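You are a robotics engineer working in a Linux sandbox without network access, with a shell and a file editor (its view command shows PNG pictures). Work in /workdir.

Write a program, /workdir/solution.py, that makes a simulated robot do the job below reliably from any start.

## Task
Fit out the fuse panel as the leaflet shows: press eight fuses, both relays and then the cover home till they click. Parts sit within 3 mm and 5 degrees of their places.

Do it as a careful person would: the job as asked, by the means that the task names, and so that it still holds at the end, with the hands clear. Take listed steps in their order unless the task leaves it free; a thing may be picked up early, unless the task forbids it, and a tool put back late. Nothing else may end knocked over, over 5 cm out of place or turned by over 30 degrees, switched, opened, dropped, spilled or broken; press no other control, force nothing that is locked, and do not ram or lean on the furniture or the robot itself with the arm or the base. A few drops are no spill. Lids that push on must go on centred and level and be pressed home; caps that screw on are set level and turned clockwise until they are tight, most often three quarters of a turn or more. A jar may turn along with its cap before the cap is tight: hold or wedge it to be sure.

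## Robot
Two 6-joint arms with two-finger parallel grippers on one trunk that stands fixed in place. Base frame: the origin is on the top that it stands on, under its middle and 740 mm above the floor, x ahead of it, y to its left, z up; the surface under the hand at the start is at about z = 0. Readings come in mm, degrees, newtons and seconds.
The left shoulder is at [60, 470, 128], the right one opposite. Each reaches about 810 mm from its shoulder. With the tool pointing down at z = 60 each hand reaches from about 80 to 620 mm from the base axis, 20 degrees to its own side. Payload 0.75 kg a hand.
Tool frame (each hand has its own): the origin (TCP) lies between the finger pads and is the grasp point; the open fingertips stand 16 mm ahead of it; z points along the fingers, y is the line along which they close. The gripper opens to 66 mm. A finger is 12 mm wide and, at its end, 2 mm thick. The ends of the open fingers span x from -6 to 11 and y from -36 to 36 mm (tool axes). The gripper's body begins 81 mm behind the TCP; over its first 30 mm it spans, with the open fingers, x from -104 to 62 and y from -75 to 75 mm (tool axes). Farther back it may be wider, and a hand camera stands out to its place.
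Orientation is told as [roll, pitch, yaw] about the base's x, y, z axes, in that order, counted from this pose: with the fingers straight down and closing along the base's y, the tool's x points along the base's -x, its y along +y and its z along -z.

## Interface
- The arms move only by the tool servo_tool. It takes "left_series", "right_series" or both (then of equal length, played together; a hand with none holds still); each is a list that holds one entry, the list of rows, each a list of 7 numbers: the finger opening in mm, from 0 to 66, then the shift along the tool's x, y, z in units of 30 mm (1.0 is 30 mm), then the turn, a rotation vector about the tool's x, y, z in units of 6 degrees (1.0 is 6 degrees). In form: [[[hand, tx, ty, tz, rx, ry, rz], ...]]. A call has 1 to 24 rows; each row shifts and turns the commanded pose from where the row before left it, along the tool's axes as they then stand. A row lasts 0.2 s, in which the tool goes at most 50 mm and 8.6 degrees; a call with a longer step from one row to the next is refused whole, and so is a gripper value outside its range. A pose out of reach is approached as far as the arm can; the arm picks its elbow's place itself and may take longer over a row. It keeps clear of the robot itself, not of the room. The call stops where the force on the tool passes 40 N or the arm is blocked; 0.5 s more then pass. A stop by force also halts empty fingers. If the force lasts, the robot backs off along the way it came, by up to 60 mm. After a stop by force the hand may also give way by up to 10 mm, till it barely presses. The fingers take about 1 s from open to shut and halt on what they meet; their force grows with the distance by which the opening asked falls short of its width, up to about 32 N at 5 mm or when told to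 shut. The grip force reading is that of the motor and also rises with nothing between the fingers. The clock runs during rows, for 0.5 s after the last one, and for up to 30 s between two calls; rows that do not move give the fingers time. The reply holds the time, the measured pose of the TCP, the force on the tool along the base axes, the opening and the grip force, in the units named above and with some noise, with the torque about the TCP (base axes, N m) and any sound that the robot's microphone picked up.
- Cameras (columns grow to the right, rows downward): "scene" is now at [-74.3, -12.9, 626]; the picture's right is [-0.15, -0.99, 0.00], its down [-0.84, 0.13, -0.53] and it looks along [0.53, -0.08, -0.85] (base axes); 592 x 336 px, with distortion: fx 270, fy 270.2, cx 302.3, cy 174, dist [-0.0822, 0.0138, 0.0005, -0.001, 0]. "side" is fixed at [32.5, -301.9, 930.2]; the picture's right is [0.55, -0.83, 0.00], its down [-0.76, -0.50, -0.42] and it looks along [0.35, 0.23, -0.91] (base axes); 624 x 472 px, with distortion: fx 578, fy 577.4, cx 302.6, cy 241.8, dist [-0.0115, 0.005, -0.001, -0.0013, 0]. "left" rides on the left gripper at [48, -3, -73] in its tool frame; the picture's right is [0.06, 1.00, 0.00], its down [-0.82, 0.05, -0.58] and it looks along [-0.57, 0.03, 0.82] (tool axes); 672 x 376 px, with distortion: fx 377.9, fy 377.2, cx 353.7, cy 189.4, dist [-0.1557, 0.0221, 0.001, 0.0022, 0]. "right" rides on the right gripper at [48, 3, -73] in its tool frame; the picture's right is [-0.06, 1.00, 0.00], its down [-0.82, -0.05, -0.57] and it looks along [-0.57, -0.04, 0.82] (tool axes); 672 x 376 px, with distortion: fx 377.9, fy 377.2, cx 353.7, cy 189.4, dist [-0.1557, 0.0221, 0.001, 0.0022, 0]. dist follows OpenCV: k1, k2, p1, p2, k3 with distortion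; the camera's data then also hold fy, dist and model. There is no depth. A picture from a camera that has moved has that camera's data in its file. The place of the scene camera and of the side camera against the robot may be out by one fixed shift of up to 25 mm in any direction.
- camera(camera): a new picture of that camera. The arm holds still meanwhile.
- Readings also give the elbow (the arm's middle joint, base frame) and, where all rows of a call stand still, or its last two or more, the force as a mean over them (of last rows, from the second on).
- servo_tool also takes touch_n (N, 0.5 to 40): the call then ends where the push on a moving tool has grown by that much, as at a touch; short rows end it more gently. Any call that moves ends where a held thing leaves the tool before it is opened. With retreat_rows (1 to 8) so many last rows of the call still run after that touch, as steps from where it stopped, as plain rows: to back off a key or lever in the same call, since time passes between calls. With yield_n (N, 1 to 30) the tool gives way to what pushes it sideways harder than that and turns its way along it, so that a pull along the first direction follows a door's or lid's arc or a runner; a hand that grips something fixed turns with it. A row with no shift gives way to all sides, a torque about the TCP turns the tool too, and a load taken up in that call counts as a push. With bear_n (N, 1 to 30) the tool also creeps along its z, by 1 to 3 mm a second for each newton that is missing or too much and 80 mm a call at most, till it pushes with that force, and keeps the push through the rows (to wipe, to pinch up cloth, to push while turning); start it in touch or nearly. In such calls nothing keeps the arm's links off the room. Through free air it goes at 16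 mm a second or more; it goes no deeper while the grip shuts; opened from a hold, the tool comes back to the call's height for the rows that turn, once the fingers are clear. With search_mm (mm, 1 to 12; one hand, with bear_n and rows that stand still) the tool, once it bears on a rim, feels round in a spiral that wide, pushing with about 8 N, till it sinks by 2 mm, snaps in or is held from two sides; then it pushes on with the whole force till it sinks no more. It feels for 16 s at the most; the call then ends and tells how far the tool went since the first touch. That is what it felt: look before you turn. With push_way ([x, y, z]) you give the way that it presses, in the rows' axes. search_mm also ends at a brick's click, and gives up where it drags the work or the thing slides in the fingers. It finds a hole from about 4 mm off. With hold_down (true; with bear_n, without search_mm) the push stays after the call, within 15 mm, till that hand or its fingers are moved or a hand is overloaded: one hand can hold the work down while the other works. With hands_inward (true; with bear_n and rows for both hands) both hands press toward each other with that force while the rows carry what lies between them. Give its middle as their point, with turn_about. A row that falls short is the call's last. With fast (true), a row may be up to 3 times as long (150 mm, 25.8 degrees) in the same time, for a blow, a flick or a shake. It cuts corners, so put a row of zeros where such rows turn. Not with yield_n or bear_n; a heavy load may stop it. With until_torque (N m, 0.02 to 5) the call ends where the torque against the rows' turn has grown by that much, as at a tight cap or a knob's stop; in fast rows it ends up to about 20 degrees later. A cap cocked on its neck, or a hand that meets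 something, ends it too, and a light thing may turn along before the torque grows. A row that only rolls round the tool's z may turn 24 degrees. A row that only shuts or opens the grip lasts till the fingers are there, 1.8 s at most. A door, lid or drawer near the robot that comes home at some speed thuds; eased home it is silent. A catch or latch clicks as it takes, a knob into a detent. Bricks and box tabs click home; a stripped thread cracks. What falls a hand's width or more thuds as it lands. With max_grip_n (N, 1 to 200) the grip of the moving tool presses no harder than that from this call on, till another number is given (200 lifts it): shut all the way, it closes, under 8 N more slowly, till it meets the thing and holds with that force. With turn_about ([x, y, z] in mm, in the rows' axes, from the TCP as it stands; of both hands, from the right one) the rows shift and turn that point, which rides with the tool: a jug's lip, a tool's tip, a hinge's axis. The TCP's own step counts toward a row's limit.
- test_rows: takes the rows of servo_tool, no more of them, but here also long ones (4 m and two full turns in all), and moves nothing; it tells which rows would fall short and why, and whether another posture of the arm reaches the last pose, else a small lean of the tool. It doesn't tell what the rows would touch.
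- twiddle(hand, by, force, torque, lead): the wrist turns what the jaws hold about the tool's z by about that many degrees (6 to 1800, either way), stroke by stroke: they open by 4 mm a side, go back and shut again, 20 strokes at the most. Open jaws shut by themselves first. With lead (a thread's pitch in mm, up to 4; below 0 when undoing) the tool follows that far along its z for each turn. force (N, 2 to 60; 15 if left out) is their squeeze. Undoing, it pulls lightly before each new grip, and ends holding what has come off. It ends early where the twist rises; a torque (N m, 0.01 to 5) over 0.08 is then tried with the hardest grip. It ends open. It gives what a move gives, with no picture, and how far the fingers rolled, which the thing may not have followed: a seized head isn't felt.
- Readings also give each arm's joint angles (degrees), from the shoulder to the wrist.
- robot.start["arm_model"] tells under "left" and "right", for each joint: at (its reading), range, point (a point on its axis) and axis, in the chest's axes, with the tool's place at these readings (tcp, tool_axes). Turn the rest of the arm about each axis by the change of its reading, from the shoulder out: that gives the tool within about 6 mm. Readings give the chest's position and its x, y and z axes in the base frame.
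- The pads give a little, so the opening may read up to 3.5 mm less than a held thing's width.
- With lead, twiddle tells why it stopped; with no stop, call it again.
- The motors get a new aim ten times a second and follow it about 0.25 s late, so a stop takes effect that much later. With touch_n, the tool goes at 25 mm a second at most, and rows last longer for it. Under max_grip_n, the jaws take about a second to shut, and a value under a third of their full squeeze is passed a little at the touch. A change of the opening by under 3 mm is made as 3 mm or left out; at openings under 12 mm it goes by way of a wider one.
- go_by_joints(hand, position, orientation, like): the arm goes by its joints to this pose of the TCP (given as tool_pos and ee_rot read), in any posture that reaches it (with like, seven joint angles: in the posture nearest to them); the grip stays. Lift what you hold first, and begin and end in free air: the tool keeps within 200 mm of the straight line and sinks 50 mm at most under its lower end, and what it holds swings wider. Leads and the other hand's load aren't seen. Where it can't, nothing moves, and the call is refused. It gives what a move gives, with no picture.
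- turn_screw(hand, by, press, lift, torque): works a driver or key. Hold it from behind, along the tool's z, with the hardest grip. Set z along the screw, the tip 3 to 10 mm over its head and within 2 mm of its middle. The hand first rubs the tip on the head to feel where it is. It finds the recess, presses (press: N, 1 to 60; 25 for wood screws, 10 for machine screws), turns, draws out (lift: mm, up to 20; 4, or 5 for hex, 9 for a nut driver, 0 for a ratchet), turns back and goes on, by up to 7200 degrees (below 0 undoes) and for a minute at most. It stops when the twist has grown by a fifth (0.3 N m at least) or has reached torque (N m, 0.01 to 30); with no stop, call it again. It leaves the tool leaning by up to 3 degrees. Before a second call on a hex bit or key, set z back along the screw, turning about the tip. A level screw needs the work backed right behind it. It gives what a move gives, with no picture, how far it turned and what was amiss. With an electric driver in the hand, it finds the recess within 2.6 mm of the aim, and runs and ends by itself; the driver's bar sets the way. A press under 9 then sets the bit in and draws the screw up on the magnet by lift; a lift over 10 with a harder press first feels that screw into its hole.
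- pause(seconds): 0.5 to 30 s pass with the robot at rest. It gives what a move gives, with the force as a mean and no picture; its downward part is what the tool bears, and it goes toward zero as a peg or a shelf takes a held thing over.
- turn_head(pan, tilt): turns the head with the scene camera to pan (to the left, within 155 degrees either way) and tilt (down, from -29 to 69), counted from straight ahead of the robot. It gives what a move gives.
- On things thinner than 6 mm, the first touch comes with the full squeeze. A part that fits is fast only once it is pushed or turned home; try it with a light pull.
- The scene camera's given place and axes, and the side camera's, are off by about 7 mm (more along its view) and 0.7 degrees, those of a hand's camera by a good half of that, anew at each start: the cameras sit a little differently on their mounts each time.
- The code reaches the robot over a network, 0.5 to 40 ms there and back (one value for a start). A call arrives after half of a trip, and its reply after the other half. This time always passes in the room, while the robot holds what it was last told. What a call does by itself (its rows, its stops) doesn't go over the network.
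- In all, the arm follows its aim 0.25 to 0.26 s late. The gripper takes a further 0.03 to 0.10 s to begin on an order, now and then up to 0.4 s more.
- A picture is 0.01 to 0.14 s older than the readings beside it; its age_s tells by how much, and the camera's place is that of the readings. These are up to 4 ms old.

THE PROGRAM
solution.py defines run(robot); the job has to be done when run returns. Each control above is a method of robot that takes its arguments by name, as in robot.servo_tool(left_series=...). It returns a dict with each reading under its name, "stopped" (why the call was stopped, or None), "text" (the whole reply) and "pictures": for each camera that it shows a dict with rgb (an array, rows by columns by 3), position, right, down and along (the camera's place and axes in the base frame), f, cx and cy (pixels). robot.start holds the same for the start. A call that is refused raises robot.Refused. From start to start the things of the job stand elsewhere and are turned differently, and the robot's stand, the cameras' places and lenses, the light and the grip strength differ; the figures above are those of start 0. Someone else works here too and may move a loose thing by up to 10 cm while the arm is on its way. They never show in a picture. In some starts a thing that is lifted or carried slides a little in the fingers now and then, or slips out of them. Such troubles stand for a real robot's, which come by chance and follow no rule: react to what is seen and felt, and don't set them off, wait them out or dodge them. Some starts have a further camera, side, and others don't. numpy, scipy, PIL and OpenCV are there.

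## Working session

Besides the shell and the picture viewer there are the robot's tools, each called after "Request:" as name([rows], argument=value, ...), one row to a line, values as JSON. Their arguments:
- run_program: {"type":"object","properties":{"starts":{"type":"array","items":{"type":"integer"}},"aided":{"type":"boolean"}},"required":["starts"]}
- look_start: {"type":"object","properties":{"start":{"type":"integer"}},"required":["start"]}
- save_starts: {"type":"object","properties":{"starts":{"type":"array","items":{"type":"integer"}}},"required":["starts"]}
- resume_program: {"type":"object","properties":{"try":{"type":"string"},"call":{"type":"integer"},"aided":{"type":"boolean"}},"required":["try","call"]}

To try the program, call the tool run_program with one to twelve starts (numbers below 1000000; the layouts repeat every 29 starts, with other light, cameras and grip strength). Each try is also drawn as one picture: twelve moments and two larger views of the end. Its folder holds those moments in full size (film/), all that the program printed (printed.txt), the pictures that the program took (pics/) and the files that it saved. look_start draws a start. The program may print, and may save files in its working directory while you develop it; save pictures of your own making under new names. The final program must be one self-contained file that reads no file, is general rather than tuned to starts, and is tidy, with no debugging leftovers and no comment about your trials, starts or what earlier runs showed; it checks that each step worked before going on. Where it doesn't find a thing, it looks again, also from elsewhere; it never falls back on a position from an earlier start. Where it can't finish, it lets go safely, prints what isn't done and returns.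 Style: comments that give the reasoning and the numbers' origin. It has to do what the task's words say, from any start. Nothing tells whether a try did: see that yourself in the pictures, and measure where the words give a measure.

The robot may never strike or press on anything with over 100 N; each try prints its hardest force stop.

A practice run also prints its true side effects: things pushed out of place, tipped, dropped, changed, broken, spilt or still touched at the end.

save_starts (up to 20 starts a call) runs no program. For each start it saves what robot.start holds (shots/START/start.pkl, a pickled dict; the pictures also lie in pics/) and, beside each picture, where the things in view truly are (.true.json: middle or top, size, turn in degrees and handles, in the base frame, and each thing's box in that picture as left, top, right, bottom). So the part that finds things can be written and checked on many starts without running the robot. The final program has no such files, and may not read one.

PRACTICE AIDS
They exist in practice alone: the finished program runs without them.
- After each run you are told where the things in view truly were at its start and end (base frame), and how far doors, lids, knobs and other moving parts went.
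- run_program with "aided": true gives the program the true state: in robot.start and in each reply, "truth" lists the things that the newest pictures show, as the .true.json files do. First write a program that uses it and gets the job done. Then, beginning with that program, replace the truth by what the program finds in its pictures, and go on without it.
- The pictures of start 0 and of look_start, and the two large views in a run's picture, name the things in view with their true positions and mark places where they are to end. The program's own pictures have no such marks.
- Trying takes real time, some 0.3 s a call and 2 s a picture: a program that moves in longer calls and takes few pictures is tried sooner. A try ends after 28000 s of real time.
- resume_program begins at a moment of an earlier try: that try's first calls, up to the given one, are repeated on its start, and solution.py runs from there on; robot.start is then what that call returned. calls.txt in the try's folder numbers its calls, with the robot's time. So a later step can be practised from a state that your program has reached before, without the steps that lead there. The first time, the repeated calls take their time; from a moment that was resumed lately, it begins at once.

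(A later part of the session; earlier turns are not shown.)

```bash
cd /workdir && cat src/d_chain.py src/e_arm.py src/f_outline.py
```

```text
# ---------------------------------------------------------------- arms

class Chain:
    """One arm as waist, shoulder, elbow and a roll-pitch-roll wrist, with sizes from arm_model.

    Joint values are those of the right arm; the left one, its mirror image, counts three of them
    the other way round.
    """

    def __init__(self, model, chest):
        used = [0, 1, 3, 4, 5, 6]
        points = np.array(model["point"])[used]
        mirror = np.sign(model["axis"][0][2])
        self.shoulder = points[1] + chest
        upper, fore = points[2] - points[1], points[4] - points[2]
        self.lengths = norm(upper), norm(fore), norm(model["tcp"] - points[4])
        self.crank = np.arccos(upper[2] / norm(upper)) * np.sign(upper[:2] @ fore[:2]) - model["at"][1] * DEG
        limits = np.array(model["range"])[used] * vec(mirror, 1, 1, mirror, 1, mirror)[:, None] * DEG
        self.low, self.high = limits.min(1), limits.max(1)
        # Turned 76.8 degrees inward the arm meets the robot's body (test_rows says so).
        self.low[0], self.high[0] = sorted(vec(-60, 76.6) * mirror * DEG)

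    def elbow(self, q):
        return self.shoulder + rot(Z * q[0]) @ rot(Y * (q[1] + self.crank)) @ Z * self.lengths[0]

    def forward(self, q):
        fore = rot(Z * q[0]) @ rot(Y * (q[1] + q[2]))
        axes = fore @ rot(Z * q[3]) @ rot(Y * q[4]) @ rot(Z * q[5])
        return pose(axes, self.elbow(q) + fore[:, 2] * self.lengths[1] + axes[:, 2] * self.lengths[2])

    def joints(self, p):
        """Joint values with the elbow up and the wrist bent down; a wrist out of reach is pulled in."""
        upper, fore, hand = self.lengths
        wrist = p[:3, 3] - p[:3, 2] * hand - self.shoulder
        span = min(norm(wrist), upper + fore - 1e-6)
        slope = np.arctan2(norm(wrist[:2]), wrist[2])
        at_shoulder = np.arccos(np.clip((upper ** 2 + span ** 2 - fore ** 2) / (2 * upper * span), -1, 1))
        at_wrist = np.arccos(np.clip((fore ** 2 + span ** 2 - upper ** 2) / (2 * fore * span), -1, 1))
        waist, lift = np.arctan2(wrist[1], wrist[0]), slope - at_shoulder - self.crank
        m = (rot(Z * waist) @ rot(Y * (slope + at_wrist))).T @ p[:3, :3]
        return vec(waist, lift, slope + at_wrist - lift, np.arctan2(m[1, 2], m[0, 2]),
                   np.arccos(np.clip(m[2, 2], -1, 1)), np.arctan2(m[2, 1], -m[2, 0]))

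    def margin(self, q):
        """How far the joints are from their stops, a stretched elbow and a straight wrist.

        The waist counts threefold: it bears no weight, and a degree of it moves the hand a long way.
        """
        stops = np.minimum(q - self.low, self.high - q) * vec(3, 1, 1, 1, 1, 1)
        return min(stops.min(), q[2] - self.crank - 14 * DEG, q[4] - 15 * DEG)



class Setback(Exception):
    """A step did not work out; the caller makes the arm safe, looks again and tries anew."""


OPEN = 66.0
TIP_HALF = 5.0  # a finger ends in a straight edge 10 mm long, along the hand's x

# Outline of a finger, measured in the other hand's pictures: depth behind the tip, x from and to,
# and y of the inner and outer face beyond half the opening.
FINGER = np.array([(0, -5, 5, 0, 1.5), (25, -15, 13, 1.5, 13), (45, -23, 22, 3, 22), (65, -31, 34, 5, 24),
                   (85, -33, 34, 6, 24)])

# Joint stiffness in N mm per radian, from the force readings against the joints' lag.
STIFFNESS = vec(400, 150, 250, 100, 200, 50) * 1e3

# Friction lets a joint stand still while its aim turns round; this is a little under that angle.
SLACK = vec(0.25, 1.0, 0.6, 0, 0, 0) * DEG


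class Arm:
    """An arm with its camera. Its `hand` pose lies in the panel's frame, midway between the tips.

    The readings are off by some mm and degrees, so the hand is reckoned through a model that is
    fitted to views of the panel: base pose, an offset for each joint, and the camera's mount. The
    tips are then measured in the camera's own picture, which ties them to all that it sees.
    """

    def __init__(self, robot, side, room):
        self.robot, self.side, self.room = robot, side, room
        self.chain = Chain(robot.start["arm_model"][side], robot.start["chest position"])
        self.read(robot.start)
        self.given_mount = inv(self.chain.forward(self.q)) @ View(robot.start["pictures"][side]).given
        self.first_base = room.robot_base
        self.model = np.zeros(18)
        self.base, self.offsets, self.mount = self.unpack(self.model)
        self.tips = inv(self.given_mount) @ pose(place=16 * Z)  # the hand's pose as the camera sees it
        self.tips_doubt = 8.0
        self.trim = np.eye(4)  # what the last close look at the panel adds to the model
        self.sightings, self.brightest, self.grey, self.ready = [], 0, 128, False
        self.aim, self.gap_aim, self.clicks = self.q, OPEN, 0
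        self.held, self.load = None, np.zeros((0, 3))  # the thing in the fingers, and points on it in the hand's frame
        self.resume()

    # ---- model

    def unpack(self, model):
        return nudged(np.eye(4), model[:6]) @ self.first_base, model[6:12], nudged(self.given_mount, model[12:])

    def camera_at(self, q):
        return self.trim @ self.base @ self.chain.forward(q + self.offsets) @ self.mount

    def hand_at(self, q):
        return self.camera_at(q) @ self.tips

    def joints_for(self, hand):
        return self.chain.joints(inv(self.trim @ self.base) @ hand @ inv(self.mount @ self.tips)) - self.offsets

    @property
    def hand(self):
        return self.hand_at(self.q)

    def learn(self, view):
        """Fit the model anew, with one more view whose pose is known from the panel."""
        self.sightings.append((self.q, view.pose @ self.tips))
        # Doubts: the first guess of the panel on a level table, the joints' zeros, the mount.
        doubt = np.r_[30, 30, 2, vec(0.2, 0.2, 4, 2, 2, 2, 2, 2, 2) * DEG, 6, 6, 6, vec(0.6, 0.6, 0.6) * DEG]
        scatter = np.repeat((0.5, 0.3 * DEG), 3)

        def residuals(model):
            base, offsets, mount = self.unpack(model)
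            misses = [difference(seen, base @ self.chain.forward(q + offsets) @ mount @ self.tips) / scatter
                      for q, seen in self.sightings]
            return np.r_[np.ravel(misses), model / doubt]

        self.model = solve(residuals, self.model, doubt / 100, 4, 3 if len(self.sightings) > 4 else None)
        self.base, self.offsets, self.mount = self.unpack(self.model)

    # ---- seeing

    def framed(self, picture, gap):
        """A view of this hand's camera, with the fingers at that opening masked out."""
        view = View(picture)
        view.pose = self.camera_at(self.q)
        for way in (-1, 1):
            outline = np.array([[(x, way * (gap / 2 + y), -row[0]) for x in row[1:3] for y in row[3:]] for row in FINGER])
            for piece in zip(outline, outline[1:]):
                ahead = np.maximum(apply(self.tips, np.vstack(piece)), (-np.inf, -np.inf, 6))  # their roots lie beside the lens
                pixels = view.project(ahead, np.eye(4))
                cv2.fillConvexPoly(view.clear, cv2.convexHull(pixels.round().astype(np.int32)), 0)
        margin = 2 * int(4 * self.tips_doubt) + 1  # a mm at the tips is four pixels
        view.clear = cv2.erode(view.clear, np.ones((margin, margin)))
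        return view

    def look(self):
        view = self.framed(self.robot.camera(camera=self.side)["pictures"][self.side], self.gap + (self.held is not None))
        if self.gap > OPEN - 1:
            self.brightest = np.maximum(self.brightest, view.rgb.mean(2))
        colour = self.room.table_colour(view)
        self.grey = self.grey if colour is None else colour
        view.tone = view.rgb / np.float32(self.grey)
        return view

    def find_tips(self, view):
        """Measure the open fingers' tips: they are what stayed dark in all pictures so far."""
        corners = []
        for way in (-1, 1):
            expected = view.project(apply(self.tips, (TIP_HALF, way * OPEN / 2, 0)), np.eye(4))
            window = expected + grid((-70, 70), (-70, 70), 0.25, 0)[..., :2]
            patch = cv2.GaussianBlur(read_at(self.brightest, window), (0, 0), 1.5)
            dark, light = np.percentile(patch, (8, 70))
            labels, _ = ndimage.label(patch < (dark + light) / 2)
            finger = window[labels == np.bincount(labels[labels > 0], minlength=2).argmax()]
            if light < 1.5 * dark or not len(finger):
                return False
            corners.append(finger[np.argmax(finger @ vec(-way, -1))] + vec(-way, -1) * 0.4)  # blur rounds it off
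        rays = view.rays(corners)
        depths, miss = np.linalg.lstsq(np.c_[-rays[0], rays[1]], OPEN * self.tips[:3, 1], rcond=None)[:2]
        found = pose(self.tips[:3, :3], depths @ rays / 2 - TIP_HALF * self.tips[:3, 0])
        if miss[0] > 1.5 ** 2 or norm(difference(self.tips, found)) > 20:
            return False
        self.sightings = [(q, seen @ inv(self.tips) @ found) for q, seen in self.sightings]
        self.tips, self.tips_doubt = found, 0.5
        return True

    # ---- moving

    def read(self, reply):
        axes = Rotation.from_euler("xyz", reply[self.side + "_ee_rot"], degrees=True).as_matrix()
        self.q = self.chain.joints(pose(axes @ pointing_down(), reply[self.side + "_tool_pos"]))
        self.gap = reply[self.side + "_finger_gap"]
        self.force = np.array(reply[self.side + "_force"])
        self.reply = reply

    def resume(self):
        """Rows count from the robot's own aim, which a stop changes: set it to where the arm is."""
        tool = self.chain.forward(self.q)
        angles = Rotation.from_matrix(tool[:3, :3] @ pointing_down().T).as_euler("xyz", degrees=True)
        self.aim, self.slack = self.q, np.zeros(6)
        self.read(self.robot.go_by_joints(hand=self.side, position=tool[:3, 3].tolist(), orientation=angles.tolist(),
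                                          like=self.reply[self.side + "_joint angles"]))

    def play(self, path, gap=None):
        """Go through a list of joint values, in as many rows as the servo's limits ask for."""
        self.gap_aim = self.gap_aim if gap is None else float(np.clip(gap, 0, OPEN))
        rows = []
        for goal in np.clip(np.reshape(path, (-1, 6)), self.chain.low, self.chain.high):
            count = 1
            while True:
                poses = [self.chain.forward(q) for q in np.linspace(self.aim, goal, count + 1)]
                steps = np.array([difference(a, b) for a, b in zip(poses, poses[1:])])
                excess = max(norm(steps[:, :3]).max() / 40, norm(steps[:, 3:]).max() / (8.4 * DEG))
                if excess <= 1:
                    break
                count = max(count + 1, int(count * excess))
            rows += [[self.gap_aim, *(step[:3] / 30).tolist(), *(step[3:] / (6 * DEG)).tolist()] for step in steps]
            self.slack = np.clip(self.slack + goal - self.aim, -SLACK / 2, SLACK / 2)
            self.aim = goal
        for first in range(0, len(rows), 24):
            self.read(self.robot.servo_tool(**{self.side + "_series": [rows[first:first + 24]]}))
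            self.clicks += any(sound in str(self.reply.get("heard")) for sound in ("snap", "click"))
            if self.reply["stopped"] or "out of reach" in self.reply["text"]:
                self.aim = self.q
                if not self.reply["stopped"]:
                    self.resume()
                    raise Setback("the arm fell short")
                raise Setback(self.reply["stopped"])

    def rest(self, rows=1, gap=None):
        self.play([self.aim] * rows, gap)

    def line(self, start, goal, pace=15.0):
        """Joint values along a straight way between two hand poses, `pace` mm a row."""
        step = difference(start, goal)
        count = int(np.ceil(max(norm(step[:3]) / pace, norm(step[3:]) / (4 * DEG), 1)))
        return [self.joints_for(nudged(start, step * k / count)) for k in range(1, count + 1)]

    def shift(self, by, pace=15.0, gap=None):
        aimed = self.hand_at(self.aim)
        self.play(self.line(aimed, shifted(aimed, by), pace), gap)

    def steer(self, goal):
        """Turn each joint by what it is off; one that turns round has its slack taken up as well."""
        hand = self.hand
        turn = rotvec(goal[:3, :3] @ hand[:3, :3].T)
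        turn *= np.clip(1 - 0.4 * DEG / (norm(turn) + 1e-9), 0, 0.8)  # the servo is deaf to 0.4 degrees
        want = self.joints_for(pose(rot(turn) @ hand[:3, :3], goal[:3, 3])) - self.q
        take_up = (np.sign(want) * SLACK / 2 - self.slack) * np.clip(np.abs(want) / (0.08 * DEG), 0, 1)
        count = 1 + int(norm(goal[:3, 3] - hand[:3, 3]) / 10)
        self.play(np.linspace(self.aim + take_up, self.aim + take_up + want, count + 1)[1:])

    def sink(self, goal, within=0.6):
        """Come down onto a pose in shrinking steps; false if something holds the hand up before.

        The shoulder's slack is over a centimetre in height, so fine moves only ever go down.
        """
        stuck = 0.0
        for _ in range(12):
            miss = self.hand[:3, 3] - goal[:3, 3]
            if miss[2] < 0.5 and (norm(miss[:2]) < within or miss[2] < -0.5):
                break
            drop = max(miss[2] - max(min(0.3 * miss[2], 4), 2 * (norm(miss[:2]) - within)) * (miss[2] > 1.5), 0)
            self.steer(shifted(goal, Z * (miss[2] - drop)))
            sunk = miss[2] + goal[2, 3] - self.hand[2, 3]
            stuck = stuck + drop if sunk < 0.25 * drop else 0.0
            if stuck > 5:
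                return False
        return True

    def yielding(self, force, point):
        """How far to aim the joints ahead so that their springs push with `force` at `point`."""
        local = apply(inv(self.hand), point)
        slopes = [(apply(self.hand_at(self.q + d), local) - point) / 1e-4 for d in np.eye(6) * 1e-4]
        return np.array(slopes) @ force / STIFFNESS

# ---------------------------------------------------------------- outlines

def corners_of(box):
    return np.array(np.meshgrid(*box, indexing="ij"), float).reshape(3, -1).T


def outline(view, corners, p):
    """Points on the silhouette of some convex solids at pose p, a few pixels apart, and the outward normals."""
    pixels = [view.project(apply(p, c)).astype(np.float32) for c in corners]
    hulls = [cv2.convexHull(uv, returnPoints=False)[:, 0] for uv in pixels]
    sides = []
    for uv, hull in zip(pixels, hulls):
        along = uv[np.roll(hull, -1)] - uv[hull]
        sides.append(along[:, ::-1] * vec(1, -1) / (norm(along)[:, None] + 1e-9))
    points, normals = [np.zeros((0, 3))], [np.zeros((0, 2))]
    for k, hull in enumerate(hulls):
        for a, b, normal in zip(hull, np.roll(hull, -1), sides[k]):
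            length = norm(pixels[k][b] - pixels[k][a])
            if not 4 < length < 1000:
                continue
            share = np.linspace(2, length - 2, min(int(length / 2), 30))[:, None] / length
            line = corners[k][a] + share * (corners[k][b] - corners[k][a])
            just_outside = view.project(apply(p, line)) + 0.2 * normal
            for uv, other, outward in zip(pixels, hulls, sides):
                covered = (((just_outside[:, None] - uv[other]) * outward).sum(-1) < 0).all(1)
                line, just_outside = line[~covered], just_outside[~covered]
            points.append(line)
            normals.append(np.tile(normal, (len(line), 1)))
    return np.vstack(points), np.vstack(normals)


def find_edges(image, pixels, normals, reach, floor):
    """Where, along each normal, an image of `how much like the thing` drops to nothing.

    The drop is judged against the level inside, so that a dim face counts as much as a bright one.
    Returns the offsets in pixels and whether a drop above `floor` was there.
    """
    steps = np.arange(-reach - 2, reach + 2.1, 0.5)
    lines = pixels[:, None] + normals[:, None] * steps[:, None]
    sideways = normals[:, None, ::-1] * vec(1, -1)
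    profile = np.mean([read_at(image, lines + side * sideways) for side in (-1, 0, 1)], axis=0)
    drop = profile[:, :-8] - profile[:, 8:]
    slope = np.maximum(profile[:, :-2] - profile[:, 2:], 0)
    score = drop * slope[:, 3:-3] / (np.abs(profile[:, :-8]) + np.abs(profile[:, 8:]) + 4 * floor) ** 1.7
    best, each = score.argmax(1), np.arange(len(pixels))
    near = best[:, None] + np.arange(7)
    weight = slope[each[:, None], near] ** 2 + 1e-12
    return (weight * steps[1:-1][near]).sum(1) / weight.sum(1), drop[each, best] > floor


def fit_outline(layers, prior, doubt, reaches, start=None):
    """The pose, near `prior` within `doubt` (six values along its axes), whose outlines fit best.

    A layer is (view, image, floor, solids). Returns the pose and, for each layer, the share of its
    visible outline that lies on an edge.
    """
    step = np.zeros(6) if start is None else difference(prior, start)
    for reach in reaches:
        sightings = []
        for view, image, floor, solids in layers:
            points, normals = outline(view, solids, nudged(prior, step))
            pixels = view.project(apply(nudged(prior, step), points))
            visible = view.shows(pixels)
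            points, normals, pixels = points[visible], normals[visible], pixels[visible]
            offsets, found = find_edges(image, pixels, normals, reach, floor) if len(points) else (np.zeros(0), [])
            edges = pixels + normals * offsets[:, None]
            sightings.append((view, points[found], normals[found], edges[found], len(points)))

        def misses(s):
            p = nudged(prior, s)
            return [((view.project(apply(p, points)) - edges) * normals).sum(1) for view, points, normals, edges, _ in sightings]

        noise, count = 0.2 + 0.15 * reach, sum(map(len, misses(step)))
        step = solve(lambda s: np.r_[np.concatenate(misses(s)) / noise, s / doubt], step, np.repeat((0.02, 1e-3), 3), 5,
                     np.r_[np.ones(count), np.full(6, 9)])
    return nudged(prior, step), [(np.abs(miss) < 1).sum() / max(seen[-1], 12) for miss, seen in zip(misses(step), sightings)]
```

```bash
cd /workdir && cat src/g_room.py src/h_plan.py src/i_ready.py
```

```text
# ---------------------------------------------------------------- the things, and room for the hand

def skin(box, spacing):
    """Points on the faces of a box."""
    axes = [np.linspace(low, high, 2 + int((high - low) / spacing)) for low, high in box]
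    points = np.array(np.meshgrid(*axes)).reshape(3, -1).T
    return points[(points[..., None] == np.array(box)).any((1, 2))]


class Shape:
    """A part's own frame starts in the middle of its head: x runs to the pins, y along its width."""

    def __init__(self, boxes, length, pins, seated):
        self.pins = pins  # y of a pin's middle, half its width, and z of its outer face
        self.solids, self.seated = [corners_of(box) for box in boxes], seated  # seated: the head's height at home
        self.body = np.c_[np.min(boxes, axis=(0, 2)), np.max(boxes, axis=(0, 2))]
        self.whole = np.array([(0, length), *self.body[1:]])
        self.middle, self.half = self.body.mean(1), np.ptp(self.body, axis=1) / 2
        self.take_gap = 2 * self.half[1] + 14  # the opening with which the hand comes down on it
        reach = pins[0] + pins[1]
        self.points = np.vstack([skin(self.body, 5), skin(((self.body[0, 1], length), (-reach, reach), (-pins[2], pins[2])), 4)])


# Sizes from outlines in close pictures; the fuse is the standard blade type, with a rim on its head.
FUSE = Shape([((0, 2.2), (-9.55, 9.55), (-2.46, 2.46)), ((2.2, 12.1), (-9.27, 9.27), (-2.42, 2.42))], 18.8, (4.6, 2.6, 0.3), 49.4)
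RELAY = Shape([((0, 22), (-11, 11), (-7.12, 7.12)), ((22, 24.2), (-10.97, 10.97), (-7.5, 7.5))], 31.0, (3.95, 1.55, 4.0), 61.3)
RELAY_LABEL = [corners_of(((0, 0), (-8.07, 8.07), (-4.63, 4.63)))]

TABLE = grid((-290, 330), (-380, 290), 20, 0).reshape(-1, 3)  # where the job's things may lie
LEVELS = 0, 10, 18, 28, 40  # the table, the board, the holder, the panel's tier and its plate
HOLDER = ((-115, 115), (-45, 45), (0, 18))
COVER = ((-98, 98), (-55, 55), (0, 42))
COVER_HANDLE = ((-21.7, 21.7), (-5.8, 5.8), (42, 56))
HANDLE_TOP = COVER_HANDLE[2][1]
LEAFLET_FACE = pose(rot(Y * 28 * DEG))
LEAFLET = ((0, 170), (-210, 210), (0, 301))  # its face, and all that lies behind it


def shape_of(name):
    return RELAY if name == "relay" else FUSE


class Part:
    def __init__(self, name, p):
        self.name, self.pose = name, p
        self.shape = shape_of(name)
        self.home, self.failures = False, 0

    @property
    def middle(self):
        return apply(self.pose, self.shape.middle)


# The rest of the hand, measured like FINGER: rails, camera, the motor that stands out behind, and the wrist.
HAND_BODY = np.vstack([skin(box, 19) for box in (
    ((-26, 26), (-76, 76), (-118, -86)), ((40, 70), (-18, 18), (-115, -86)), ((-140, -80), (-27, 27), (-168, -112)),
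    ((-108, 58), (-30, 30), (-130, -97)), ((-50, 35), (-36, 36), (-250, -130)))])


def hand_skin(gap):
    """Points on the hand, and the room that each needs: the farther from the tips, the less sure it is."""
    depths = vec(0, 2, 4, 7, 10, 14, 18, 23, 29, 36, 44, 53, 63, 74, 85)
    x0, x1, inner, outer = (np.interp(depths, FINGER[:, 0], column) for column in FINGER.T[1:])
    fingers = [np.c_[x0 + share * (x1 - x0), way * (gap / 2 + y), -depths]
               for share in (0, 0.33, 0.67, 1) for y in (inner, outer) for way in (-1, 1)]
    points = np.vstack(fingers + [HAND_BODY])
    return points, 0.7 - 0.045 * points[:, 2]


def distances(points, blocks):
    """From each point to the nearest of some (pose, box) blocks; below 0 inside one."""
    frames = np.array([p for p, _ in blocks], np.float32)
    boxes = np.array([box for _, box in blocks], np.float32)
    local = (np.float32(points) - frames[:, None, :3, 3]) @ frames[:, :3, :3]
    beyond = np.maximum(boxes[:, None, :, 0] - local, local - boxes[:, None, :, 1])
    return (norm(np.maximum(beyond, 0)) + np.minimum(beyond.max(-1), 0)).min(0)


def hidden(eye, points, blocks):
    """Whether one of the blocks stands between the eye and each point."""
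    frames, boxes = np.array([p for p, _ in blocks]), np.array([box for _, box in blocks])
    start = (eye - frames[:, None, :3, 3]) @ frames[:, :3, :3]
    way = (points - eye) @ frames[:, :3, :3] + 1e-9
    a, b = (boxes[:, None, :, 0] - start) / way, (boxes[:, None, :, 1] - start) / way
    return (np.maximum(np.minimum(a, b).max(-1), 0) < np.minimum(np.maximum(a, b).min(-1), 1)).any(0)


class Room:
    """What stands on the table, in the panel's frame."""

    def __init__(self, panel):
        self.robot_base = inv(panel)
        self.parts = []
        self.holder = self.cover = None
        self.duds = []  # places where something looked like a part but was none
        self.leaflet = flat_pose(140, 0, 0)  # the middle of its foot; till it is measured, keep well clear

    def surroundings(self):
        """What stands round the work, as (pose, box) blocks."""
        here = np.eye(4)
        blocks = [(self.robot_base, ((-55, 55), (-55, 55), (0, 130))), (self.robot_base, ((-40, 40), (-40, 40), (0, 700)))]
        blocks += [(self.robot_base, ((-60, 165), (y - 110, y + 110), (0, 70))) for y in (-470, 470)]  # the arms' feet
        blocks += [(self.leaflet @ LEAFLET_FACE, LEAFLET), (here, ((372, 470), (-900, 900), (0, 900)))]  # and the wall
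        blocks += [(here, ((57, 75), (y - 8, y + 8), (0, 28))) for y in (-30, 30)]  # the panel's two terminal posts
        # Other work stands on both sides: a tray of parts and a food mill on the left, a cake on the right.
        blocks += [(here, ((-120, 140), (318, 460), (0, 50))), (here, ((-170, 365), (362, 900), (0, 135)))]
        return blocks + [(here, ((-260, 60), (-700, -390), (0, 72)))]

    def tops(self):
        """The panel's three steps and the holder: what a part may lie on."""
        blocks = [(np.eye(4), ((-x, x), (-y, y), (0, z))) for (x, y), z in ((BOARD, 10), (TIER, 28), (PLATE, PLATE_TOP))]
        return blocks + [(self.holder, HOLDER)] * (self.holder is not None)

    def top_under(self, point):
        return max([0] + [box[2][1] for p, box in self.tops() if within(apply(inv(p), point), 0, (box[0][1], box[1][1]))])

    def fixtures(self):
        spares = self.holder, ((-105, 105), (-32, 32), (0, 29))  # spare fuses stand 10 mm out of its slots
        return self.surroundings() + self.tops() + [spares] * (self.holder is not None)

    def blocks(self, without=None):
        blocks = self.fixtures() + [(part.pose, part.shape.whole) for part in self.parts if part is not without]
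        if self.cover is not None and without is not COVER:
            blocks += [(self.cover, COVER), (self.cover, COVER_HANDLE)]
        return blocks

    def clearance(self, arm, hand, gap, without=None, load=np.zeros((0, 3))):
        """Room to spare round the hand, the forearm and `load` (points in the hand's frame)."""
        points, needs = hand_skin(gap)
        wrist, elbow = apply(hand, (0, 0, -216)), apply(arm.base, arm.chain.elbow(arm.joints_for(hand)))
        body = apply(hand, points)
        table = (body[:, 2] - needs)[points[:, 2] < -20].min()
        points = np.vstack([body, np.linspace(wrist, elbow, 9), apply(hand, load)])
        needs = np.r_[needs, np.full(9, 45), np.zeros(len(load))]
        return min(table + 3, (distances(points, self.blocks(without)) - needs).min())

    def table_colour(self, view):
        """The colour of the bare table in a view; None if too little of it shows."""
        bare = TABLE[(distances(TABLE, self.blocks()) > 8) & ~hidden(view.pose[:3, 3], TABLE + Z, self.blocks())]
        pixels = view.project(bare)
        pixels = pixels[view.shows(pixels)]
        return np.percentile(read_at(view.rgb, pixels[None])[0], 60, axis=0) + 1 if len(pixels) > 8 else None

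    def lacks(self, name):
        if name == "cover":
            return self.cover is None
        return sum(part.name == name for part in self.parts) < sum(socket[0] == name for socket in SOCKETS)

    def allows(self, arm, hand, gap, without=None, margin=4 * DEG):
        """Whether the arm can come straight down onto this pose."""
        return (all(arm.chain.margin(arm.joints_for(shifted(hand, Z * up))) > margin for up in (0, 60))
                and all(self.clearance(arm, shifted(hand, Z * up), gap, without) > 0 for up in (0, 25, 60, 100)))

# ---------------------------------------------------------------- planning

HOVER = 1.2  # tips that rub on the table drag the hand aside when they shut
TRAVEL_HEIGHT = 115.0  # tips over the cover, the cake and the seated relays, with the arm's sag to spare


def raised(arm, hand, height):
    """Joint values up a vertical line to that height, as far as the arm can follow it."""
    path = [arm.joints_for(hand)]
    for up in np.arange(20, height - hand[2, 3] + 20, 20):
        q = arm.joints_for(shifted(hand, Z * up))
        if arm.chain.margin(q) < DEG or np.abs(q - path[-1]).max() > 30 * DEG:
            break
        path.append(q)
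    return path


def spaced(corners):
    """Joint values along straight ways between the corners, so close that no part of the arm jumps 40 mm."""
    levers = vec(650, 600, 450, 200, 230, 150)
    return np.vstack([np.linspace(a, b, 2 + int(norm((b - a) * levers) / 30))[1:] for a, b in zip(corners, corners[1:])])


def travel(arm, room, goal, gap=None):
    """Rise, swing across by the joints, and come down to `goal`."""
    height = TRAVEL_HEIGHT - min([0, *(arm.load @ goal[2, :3])])
    up, down = raised(arm, arm.hand_at(arm.aim), height), raised(arm, goal, height)[::-1]
    ends = np.array([up[-1], down[0]])
    for wanted in (22, 8):
        # Where the straight swing would graze something, the shoulder first lifts and the elbow draws in.
        for lift, tuck in ((0, 0), (7, 0), (14, 14), (15, 0), (25, 15), (35, 35), (25, -5), (48, 38)):
            vias = ends + vec(0, -lift, tuck, 0, 0, 0) * DEG
            if lift and min(map(arm.chain.margin, vias)) < DEG:
                continue
            path = spaced([ends[0], *vias, ends[1]])
            # The ends may have to be near something; the room that is asked for grows with the way from them.
            from_end = 25 * np.minimum(np.arange(len(path)), np.arange(len(path))[::-1])
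            if all(room.clearance(arm, arm.hand_at(q), OPEN, arm.held, arm.load) > min(wanted, 0.2 * way)
                   for q, way in zip(path, from_end) if way > 25):
                arm.play(up[1:])
                arm.play([ends[0], *(vias if lift else []), ends[1], *down], gap)
                return
    raise Setback("no free way for the arm")


def upright_grip(shape, tilt):
    """The hand in a lying part's frame, leaning back over its head by `tilt`, camera side down.

    Turned by a right angle, the part stands upright with the camera looking down on its head. The
    lower corner of the tips sits just over the table; the other one stays clear of the plate.
    """
    corner = vec(0.8 if shape is FUSE else 6.0, 0, max(HOVER - shape.half[2], -3.5))
    return pose(pointing_down(0, -tilt), corner + TIP_HALF * vec(np.cos(tilt), 0, np.sin(tilt)))


def seat_of(shape, x, y):
    """A part's pose in its socket, with the side that lay on top toward the robot."""
    return pose(np.column_stack([-Z, -Y, -X]), (x, y, shape.seated))


def opening(width, slack):
    return min(width + 2 * slack, OPEN)


def free_spots(room, part):
    """Places with open table round them, the nearest to the panel first: the model is best there."""
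    spots = grid((-250, 150), (-330, 250), 20, 8).reshape(-1, 3)
    spots = spots[distances(spots, room.blocks(part)) > 26]
    return spots[np.argsort(norm(spots))] * vec(1, 1, 0)


def takeable(arm, room, part, lying, grip, margin):
    """Whether the hand fits there, with nothing between its low camera and the part's head."""
    if not room.allows(arm, lying @ grip, part.shape.take_gap, part, margin):
        return False
    sight = np.linspace((lying @ grip @ inv(arm.tips))[:3, 3], lying[:3, 3], 15)
    return distances(sight, room.blocks(part)).min() > 13


def open_places(room, part):
    """Yield poses, flat on the table and turned every way, in which a part would lie free."""
    for spot in free_spots(room, part):
        for heading in np.arange(0, 360, 15) * DEG:
            yield flat_pose(*spot[:2], heading, part.shape.half[2]) @ pose(place=-part.shape.middle)


def stagings(arm, room, part, grip):
    """Yield poses, flat on the table, from which the arm can take the part with that upright grip."""
    for margin in (14 * DEG, 7 * DEG):
        for lying in open_places(room, part):
            # The part never lands exactly as planned, so the take must also work a little off.
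            if all(takeable(arm, room, part, nudged(lying, way * vec(3, 3, 0, 0, 0, 4 * DEG)), grip, margin) for way in (0, -1, 1)):
                yield lying


def fetch_grips(part):
    """Ways to pinch a part as it lies, the surest first: (hand, opening, the part once it is squeezed)."""
    shape, axes = part.shape, part.pose[:3, :3]
    corners = apply(part.pose, corners_of(shape.whole))
    flat = abs(axes[2, 2]) > 0.8
    options = []
    for axis, cost in ((1, 0), (0, 3), (2, 5)):  # across its width, end to end, across its thickness
        if abs(axes[2, axis]) > 0.72:
            continue
        square = np.arctan2(axes[1, axis], axes[0, axis])
        for skew in (0, 12, -12, 24, -24, 36, -36):
            across = rot(Z * (square + skew * DEG)) @ X
            extent = corners @ across
            centre = part.middle + across * ((extent.max() + extent.min()) / 2 - part.middle @ across)
            squeezed = pose(rot(Z * skew * DEG) @ axes, centre + rot(Z * skew * DEG) @ (part.pose[:3, 3] - centre))
            lowest = max(corners[:, 2].min() + HOVER, centre[2] - 5)
            for side in (-90, 90):
                for lean in vec(0, 15, -15, 30, -30, 45, -45) * DEG:
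                    turned = pointing_down(square + (skew + side) * DEG, lean)
                    for rise in np.arange(0, corners[:, 2].max() - lowest - 3.5, 4):
                        hand = pose(turned, (*centre[:2], lowest + rise + TIP_HALF * abs(np.sin(lean))))
                        for slack, tight in ((6, 0), (3.5, 2), (2, 4)):
                            options.append((cost + abs(skew) / 5 + abs(lean) * 3 * flat + rise / 3 + tight,
                                            hand, opening(np.ptp(extent), slack), squeezed))
    options.sort(key=lambda option: option[0])
    return [option[1:] for option in options]


def laid_down(shape, hand, held, lying):
    """The hand's pose that lays a held part as nearly as it can in the pose `lying`.

    The hand only swings about its closing line, till its camera or its motor nears the table:
    a part topples the rest of the way.
    """
    line = hand[:3, 1]
    lean = np.arctan2(np.cross(-Z, hand[:3, 2]) @ line, -hand[2, 2])
    flat = [np.arctan2(np.cross(up, Z) @ line, up[2]) for up in (held[:3, 2], -held[:3, 2])]
    possible = np.clip(flat, -48 * DEG - lean, 32 * DEG - lean)
    swing = rot(line * possible[np.abs(possible - flat).argmin()])
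    turn = rot(Z * (yaw_of(lying) - yaw_of(swing @ held[:3, :3]))) @ swing
    move = pose(turn, apply(lying, shape.middle) - turn @ apply(held, shape.middle))
    ends = np.vstack([apply(move @ held, corners_of(shape.whole)), apply(move @ hand, TIP_HALF * np.array([X, -X]))])
    return shifted(move @ hand, Z * (0.5 - ends[:, 2].min()))


def vantages(arm, room, target, distance, leans=(35, 22, 48, 8, -6), stride=15):
    """Hand poses in reach, well over the table, from which the camera looks straight at a point."""
    for lean in vec(*leans) * DEG:  # at 35 degrees the camera looks straight down
        for yaw in np.arange(0, 360, stride) * DEG:
            camera = pose(pointing_down(yaw, lean)) @ inv(arm.tips)
            hand = pose(pointing_down(yaw, lean), target - camera[:3, 2] * distance - camera[:3, 3])
            if arm.chain.margin(arm.joints_for(hand)) > 5 * DEG and room.clearance(arm, hand, OPEN) > 15:
                yield hand


def look_from(arm, room, hand):
    travel(arm, room, hand, OPEN)
    arm.rest()
    return arm.look()


def watch(arm, room, target, distance, unlike=()):
    """Take a picture of a point, as steeply as may be and 30 degrees from each of the views `unlike`."""
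    others = [(target - view.pose[:3, 3]) / norm(target - view.pose[:3, 3]) for view in unlike]
    options = []
    for reach in (distance, 1.4 * distance):
        for hand in vantages(arm, room, target, reach):
            camera = hand @ inv(arm.tips)
            apart = np.arccos(np.clip(max([0.87] + [camera[:3, 2] @ other for other in others]), -1, 1))
            ring = target + np.vstack([np.eye(3), -np.eye(3)[:2]]) * vec(10, 10, 3)
            options.append((4 * camera[2, 2] - 5 * apart + 0.3 * np.abs(arm.joints_for(hand) - arm.q).max() + 2 * reach / distance
                            + hidden(camera[:3, 3], ring, room.fixtures()).sum(), hand))
    return look_from(arm, room, min(options, key=lambda option: option[0])[1]) if options else None

# ---------------------------------------------------------------- getting an arm ready

def park(arm, room):
    """Take the hand up and out to its own side, ahead of its shoulder."""
    place = arm.chain.shoulder * vec(0, 1, 0) + vec(290, 0, 270)
    hand = arm.hand_at(arm.chain.joints(pose(pointing_down(), place)))
    if norm(hand[:3, 3] - arm.hand[:3, 3]) > 50:
        travel(arm, room, hand, OPEN)


def calibrate(arm, room):
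    """Fit the arm's model to views of the panel from postures as unlike as possible; measure the tips."""
    hands = [hand for distance in (220, 280) for hand in vantages(arm, room, Z * PLATE_TOP, distance)]
    blank = arm.framed(arm.robot.start["pictures"][arm.side], OPEN)
    words = np.c_[WORDS[:, :2], np.full(len(WORDS), PLATE_TOP)]
    # The first view is aimed with the roughest model, so it should show the labels with room round them.
    shown = np.array([[np.min([blank.shows(blank.project(words + off, hand @ inv(arm.tips)))
                               for off in reach * np.array([X, -X, Y, -Y])], axis=0).sum() for reach in (11, 25)]
                      for hand in hands])
    joints = np.array([arm.joints_for(hand) for hand in hands]) * vec(3, 3, 3, 1, 1, 0.5)
    novelty = np.full(len(hands), 9.0)
    for _ in range(14):
        if len(arm.sightings) >= 6:
            break
        merit = novelty * (shown[:, 0] >= min(10, shown[:, 0].max() - 2)) if arm.sightings else shown.sum(1) * np.minimum(novelty, 1)
        choice = merit.argmax()
        novelty = np.minimum(novelty, norm(joints - joints[choice]))
        view = look_from(arm, room, hands[choice])
        agree = fit_camera(view, (10, 3 * DEG), (True, True, False, False)) if arm.sightings else 0
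        if agree < 8:
            view.pose = arm.camera_at(arm.q)
            agree = lock_on(view) - 4
        if agree >= 8:
            arm.learn(view)
    if len(arm.sightings) < 4:
        raise Setback("the panel's labels were not seen clearly")
    # The tips show against bare table, which is all round the panel; a few views make sure of it.
    side = np.sign(arm.chain.shoulder[1])
    for count, (x, y) in enumerate([(-170, 120), (-190, 20), (-140, 210), (120, 160), (-170, -80), (120, 60)]):
        view = watch(arm, room, vec(x, side * y, 0), 260)
        if count >= 1 and view and arm.find_tips(view):
            arm.ready = True
            return
    raise Setback("the fingertips were not seen clearly")
```

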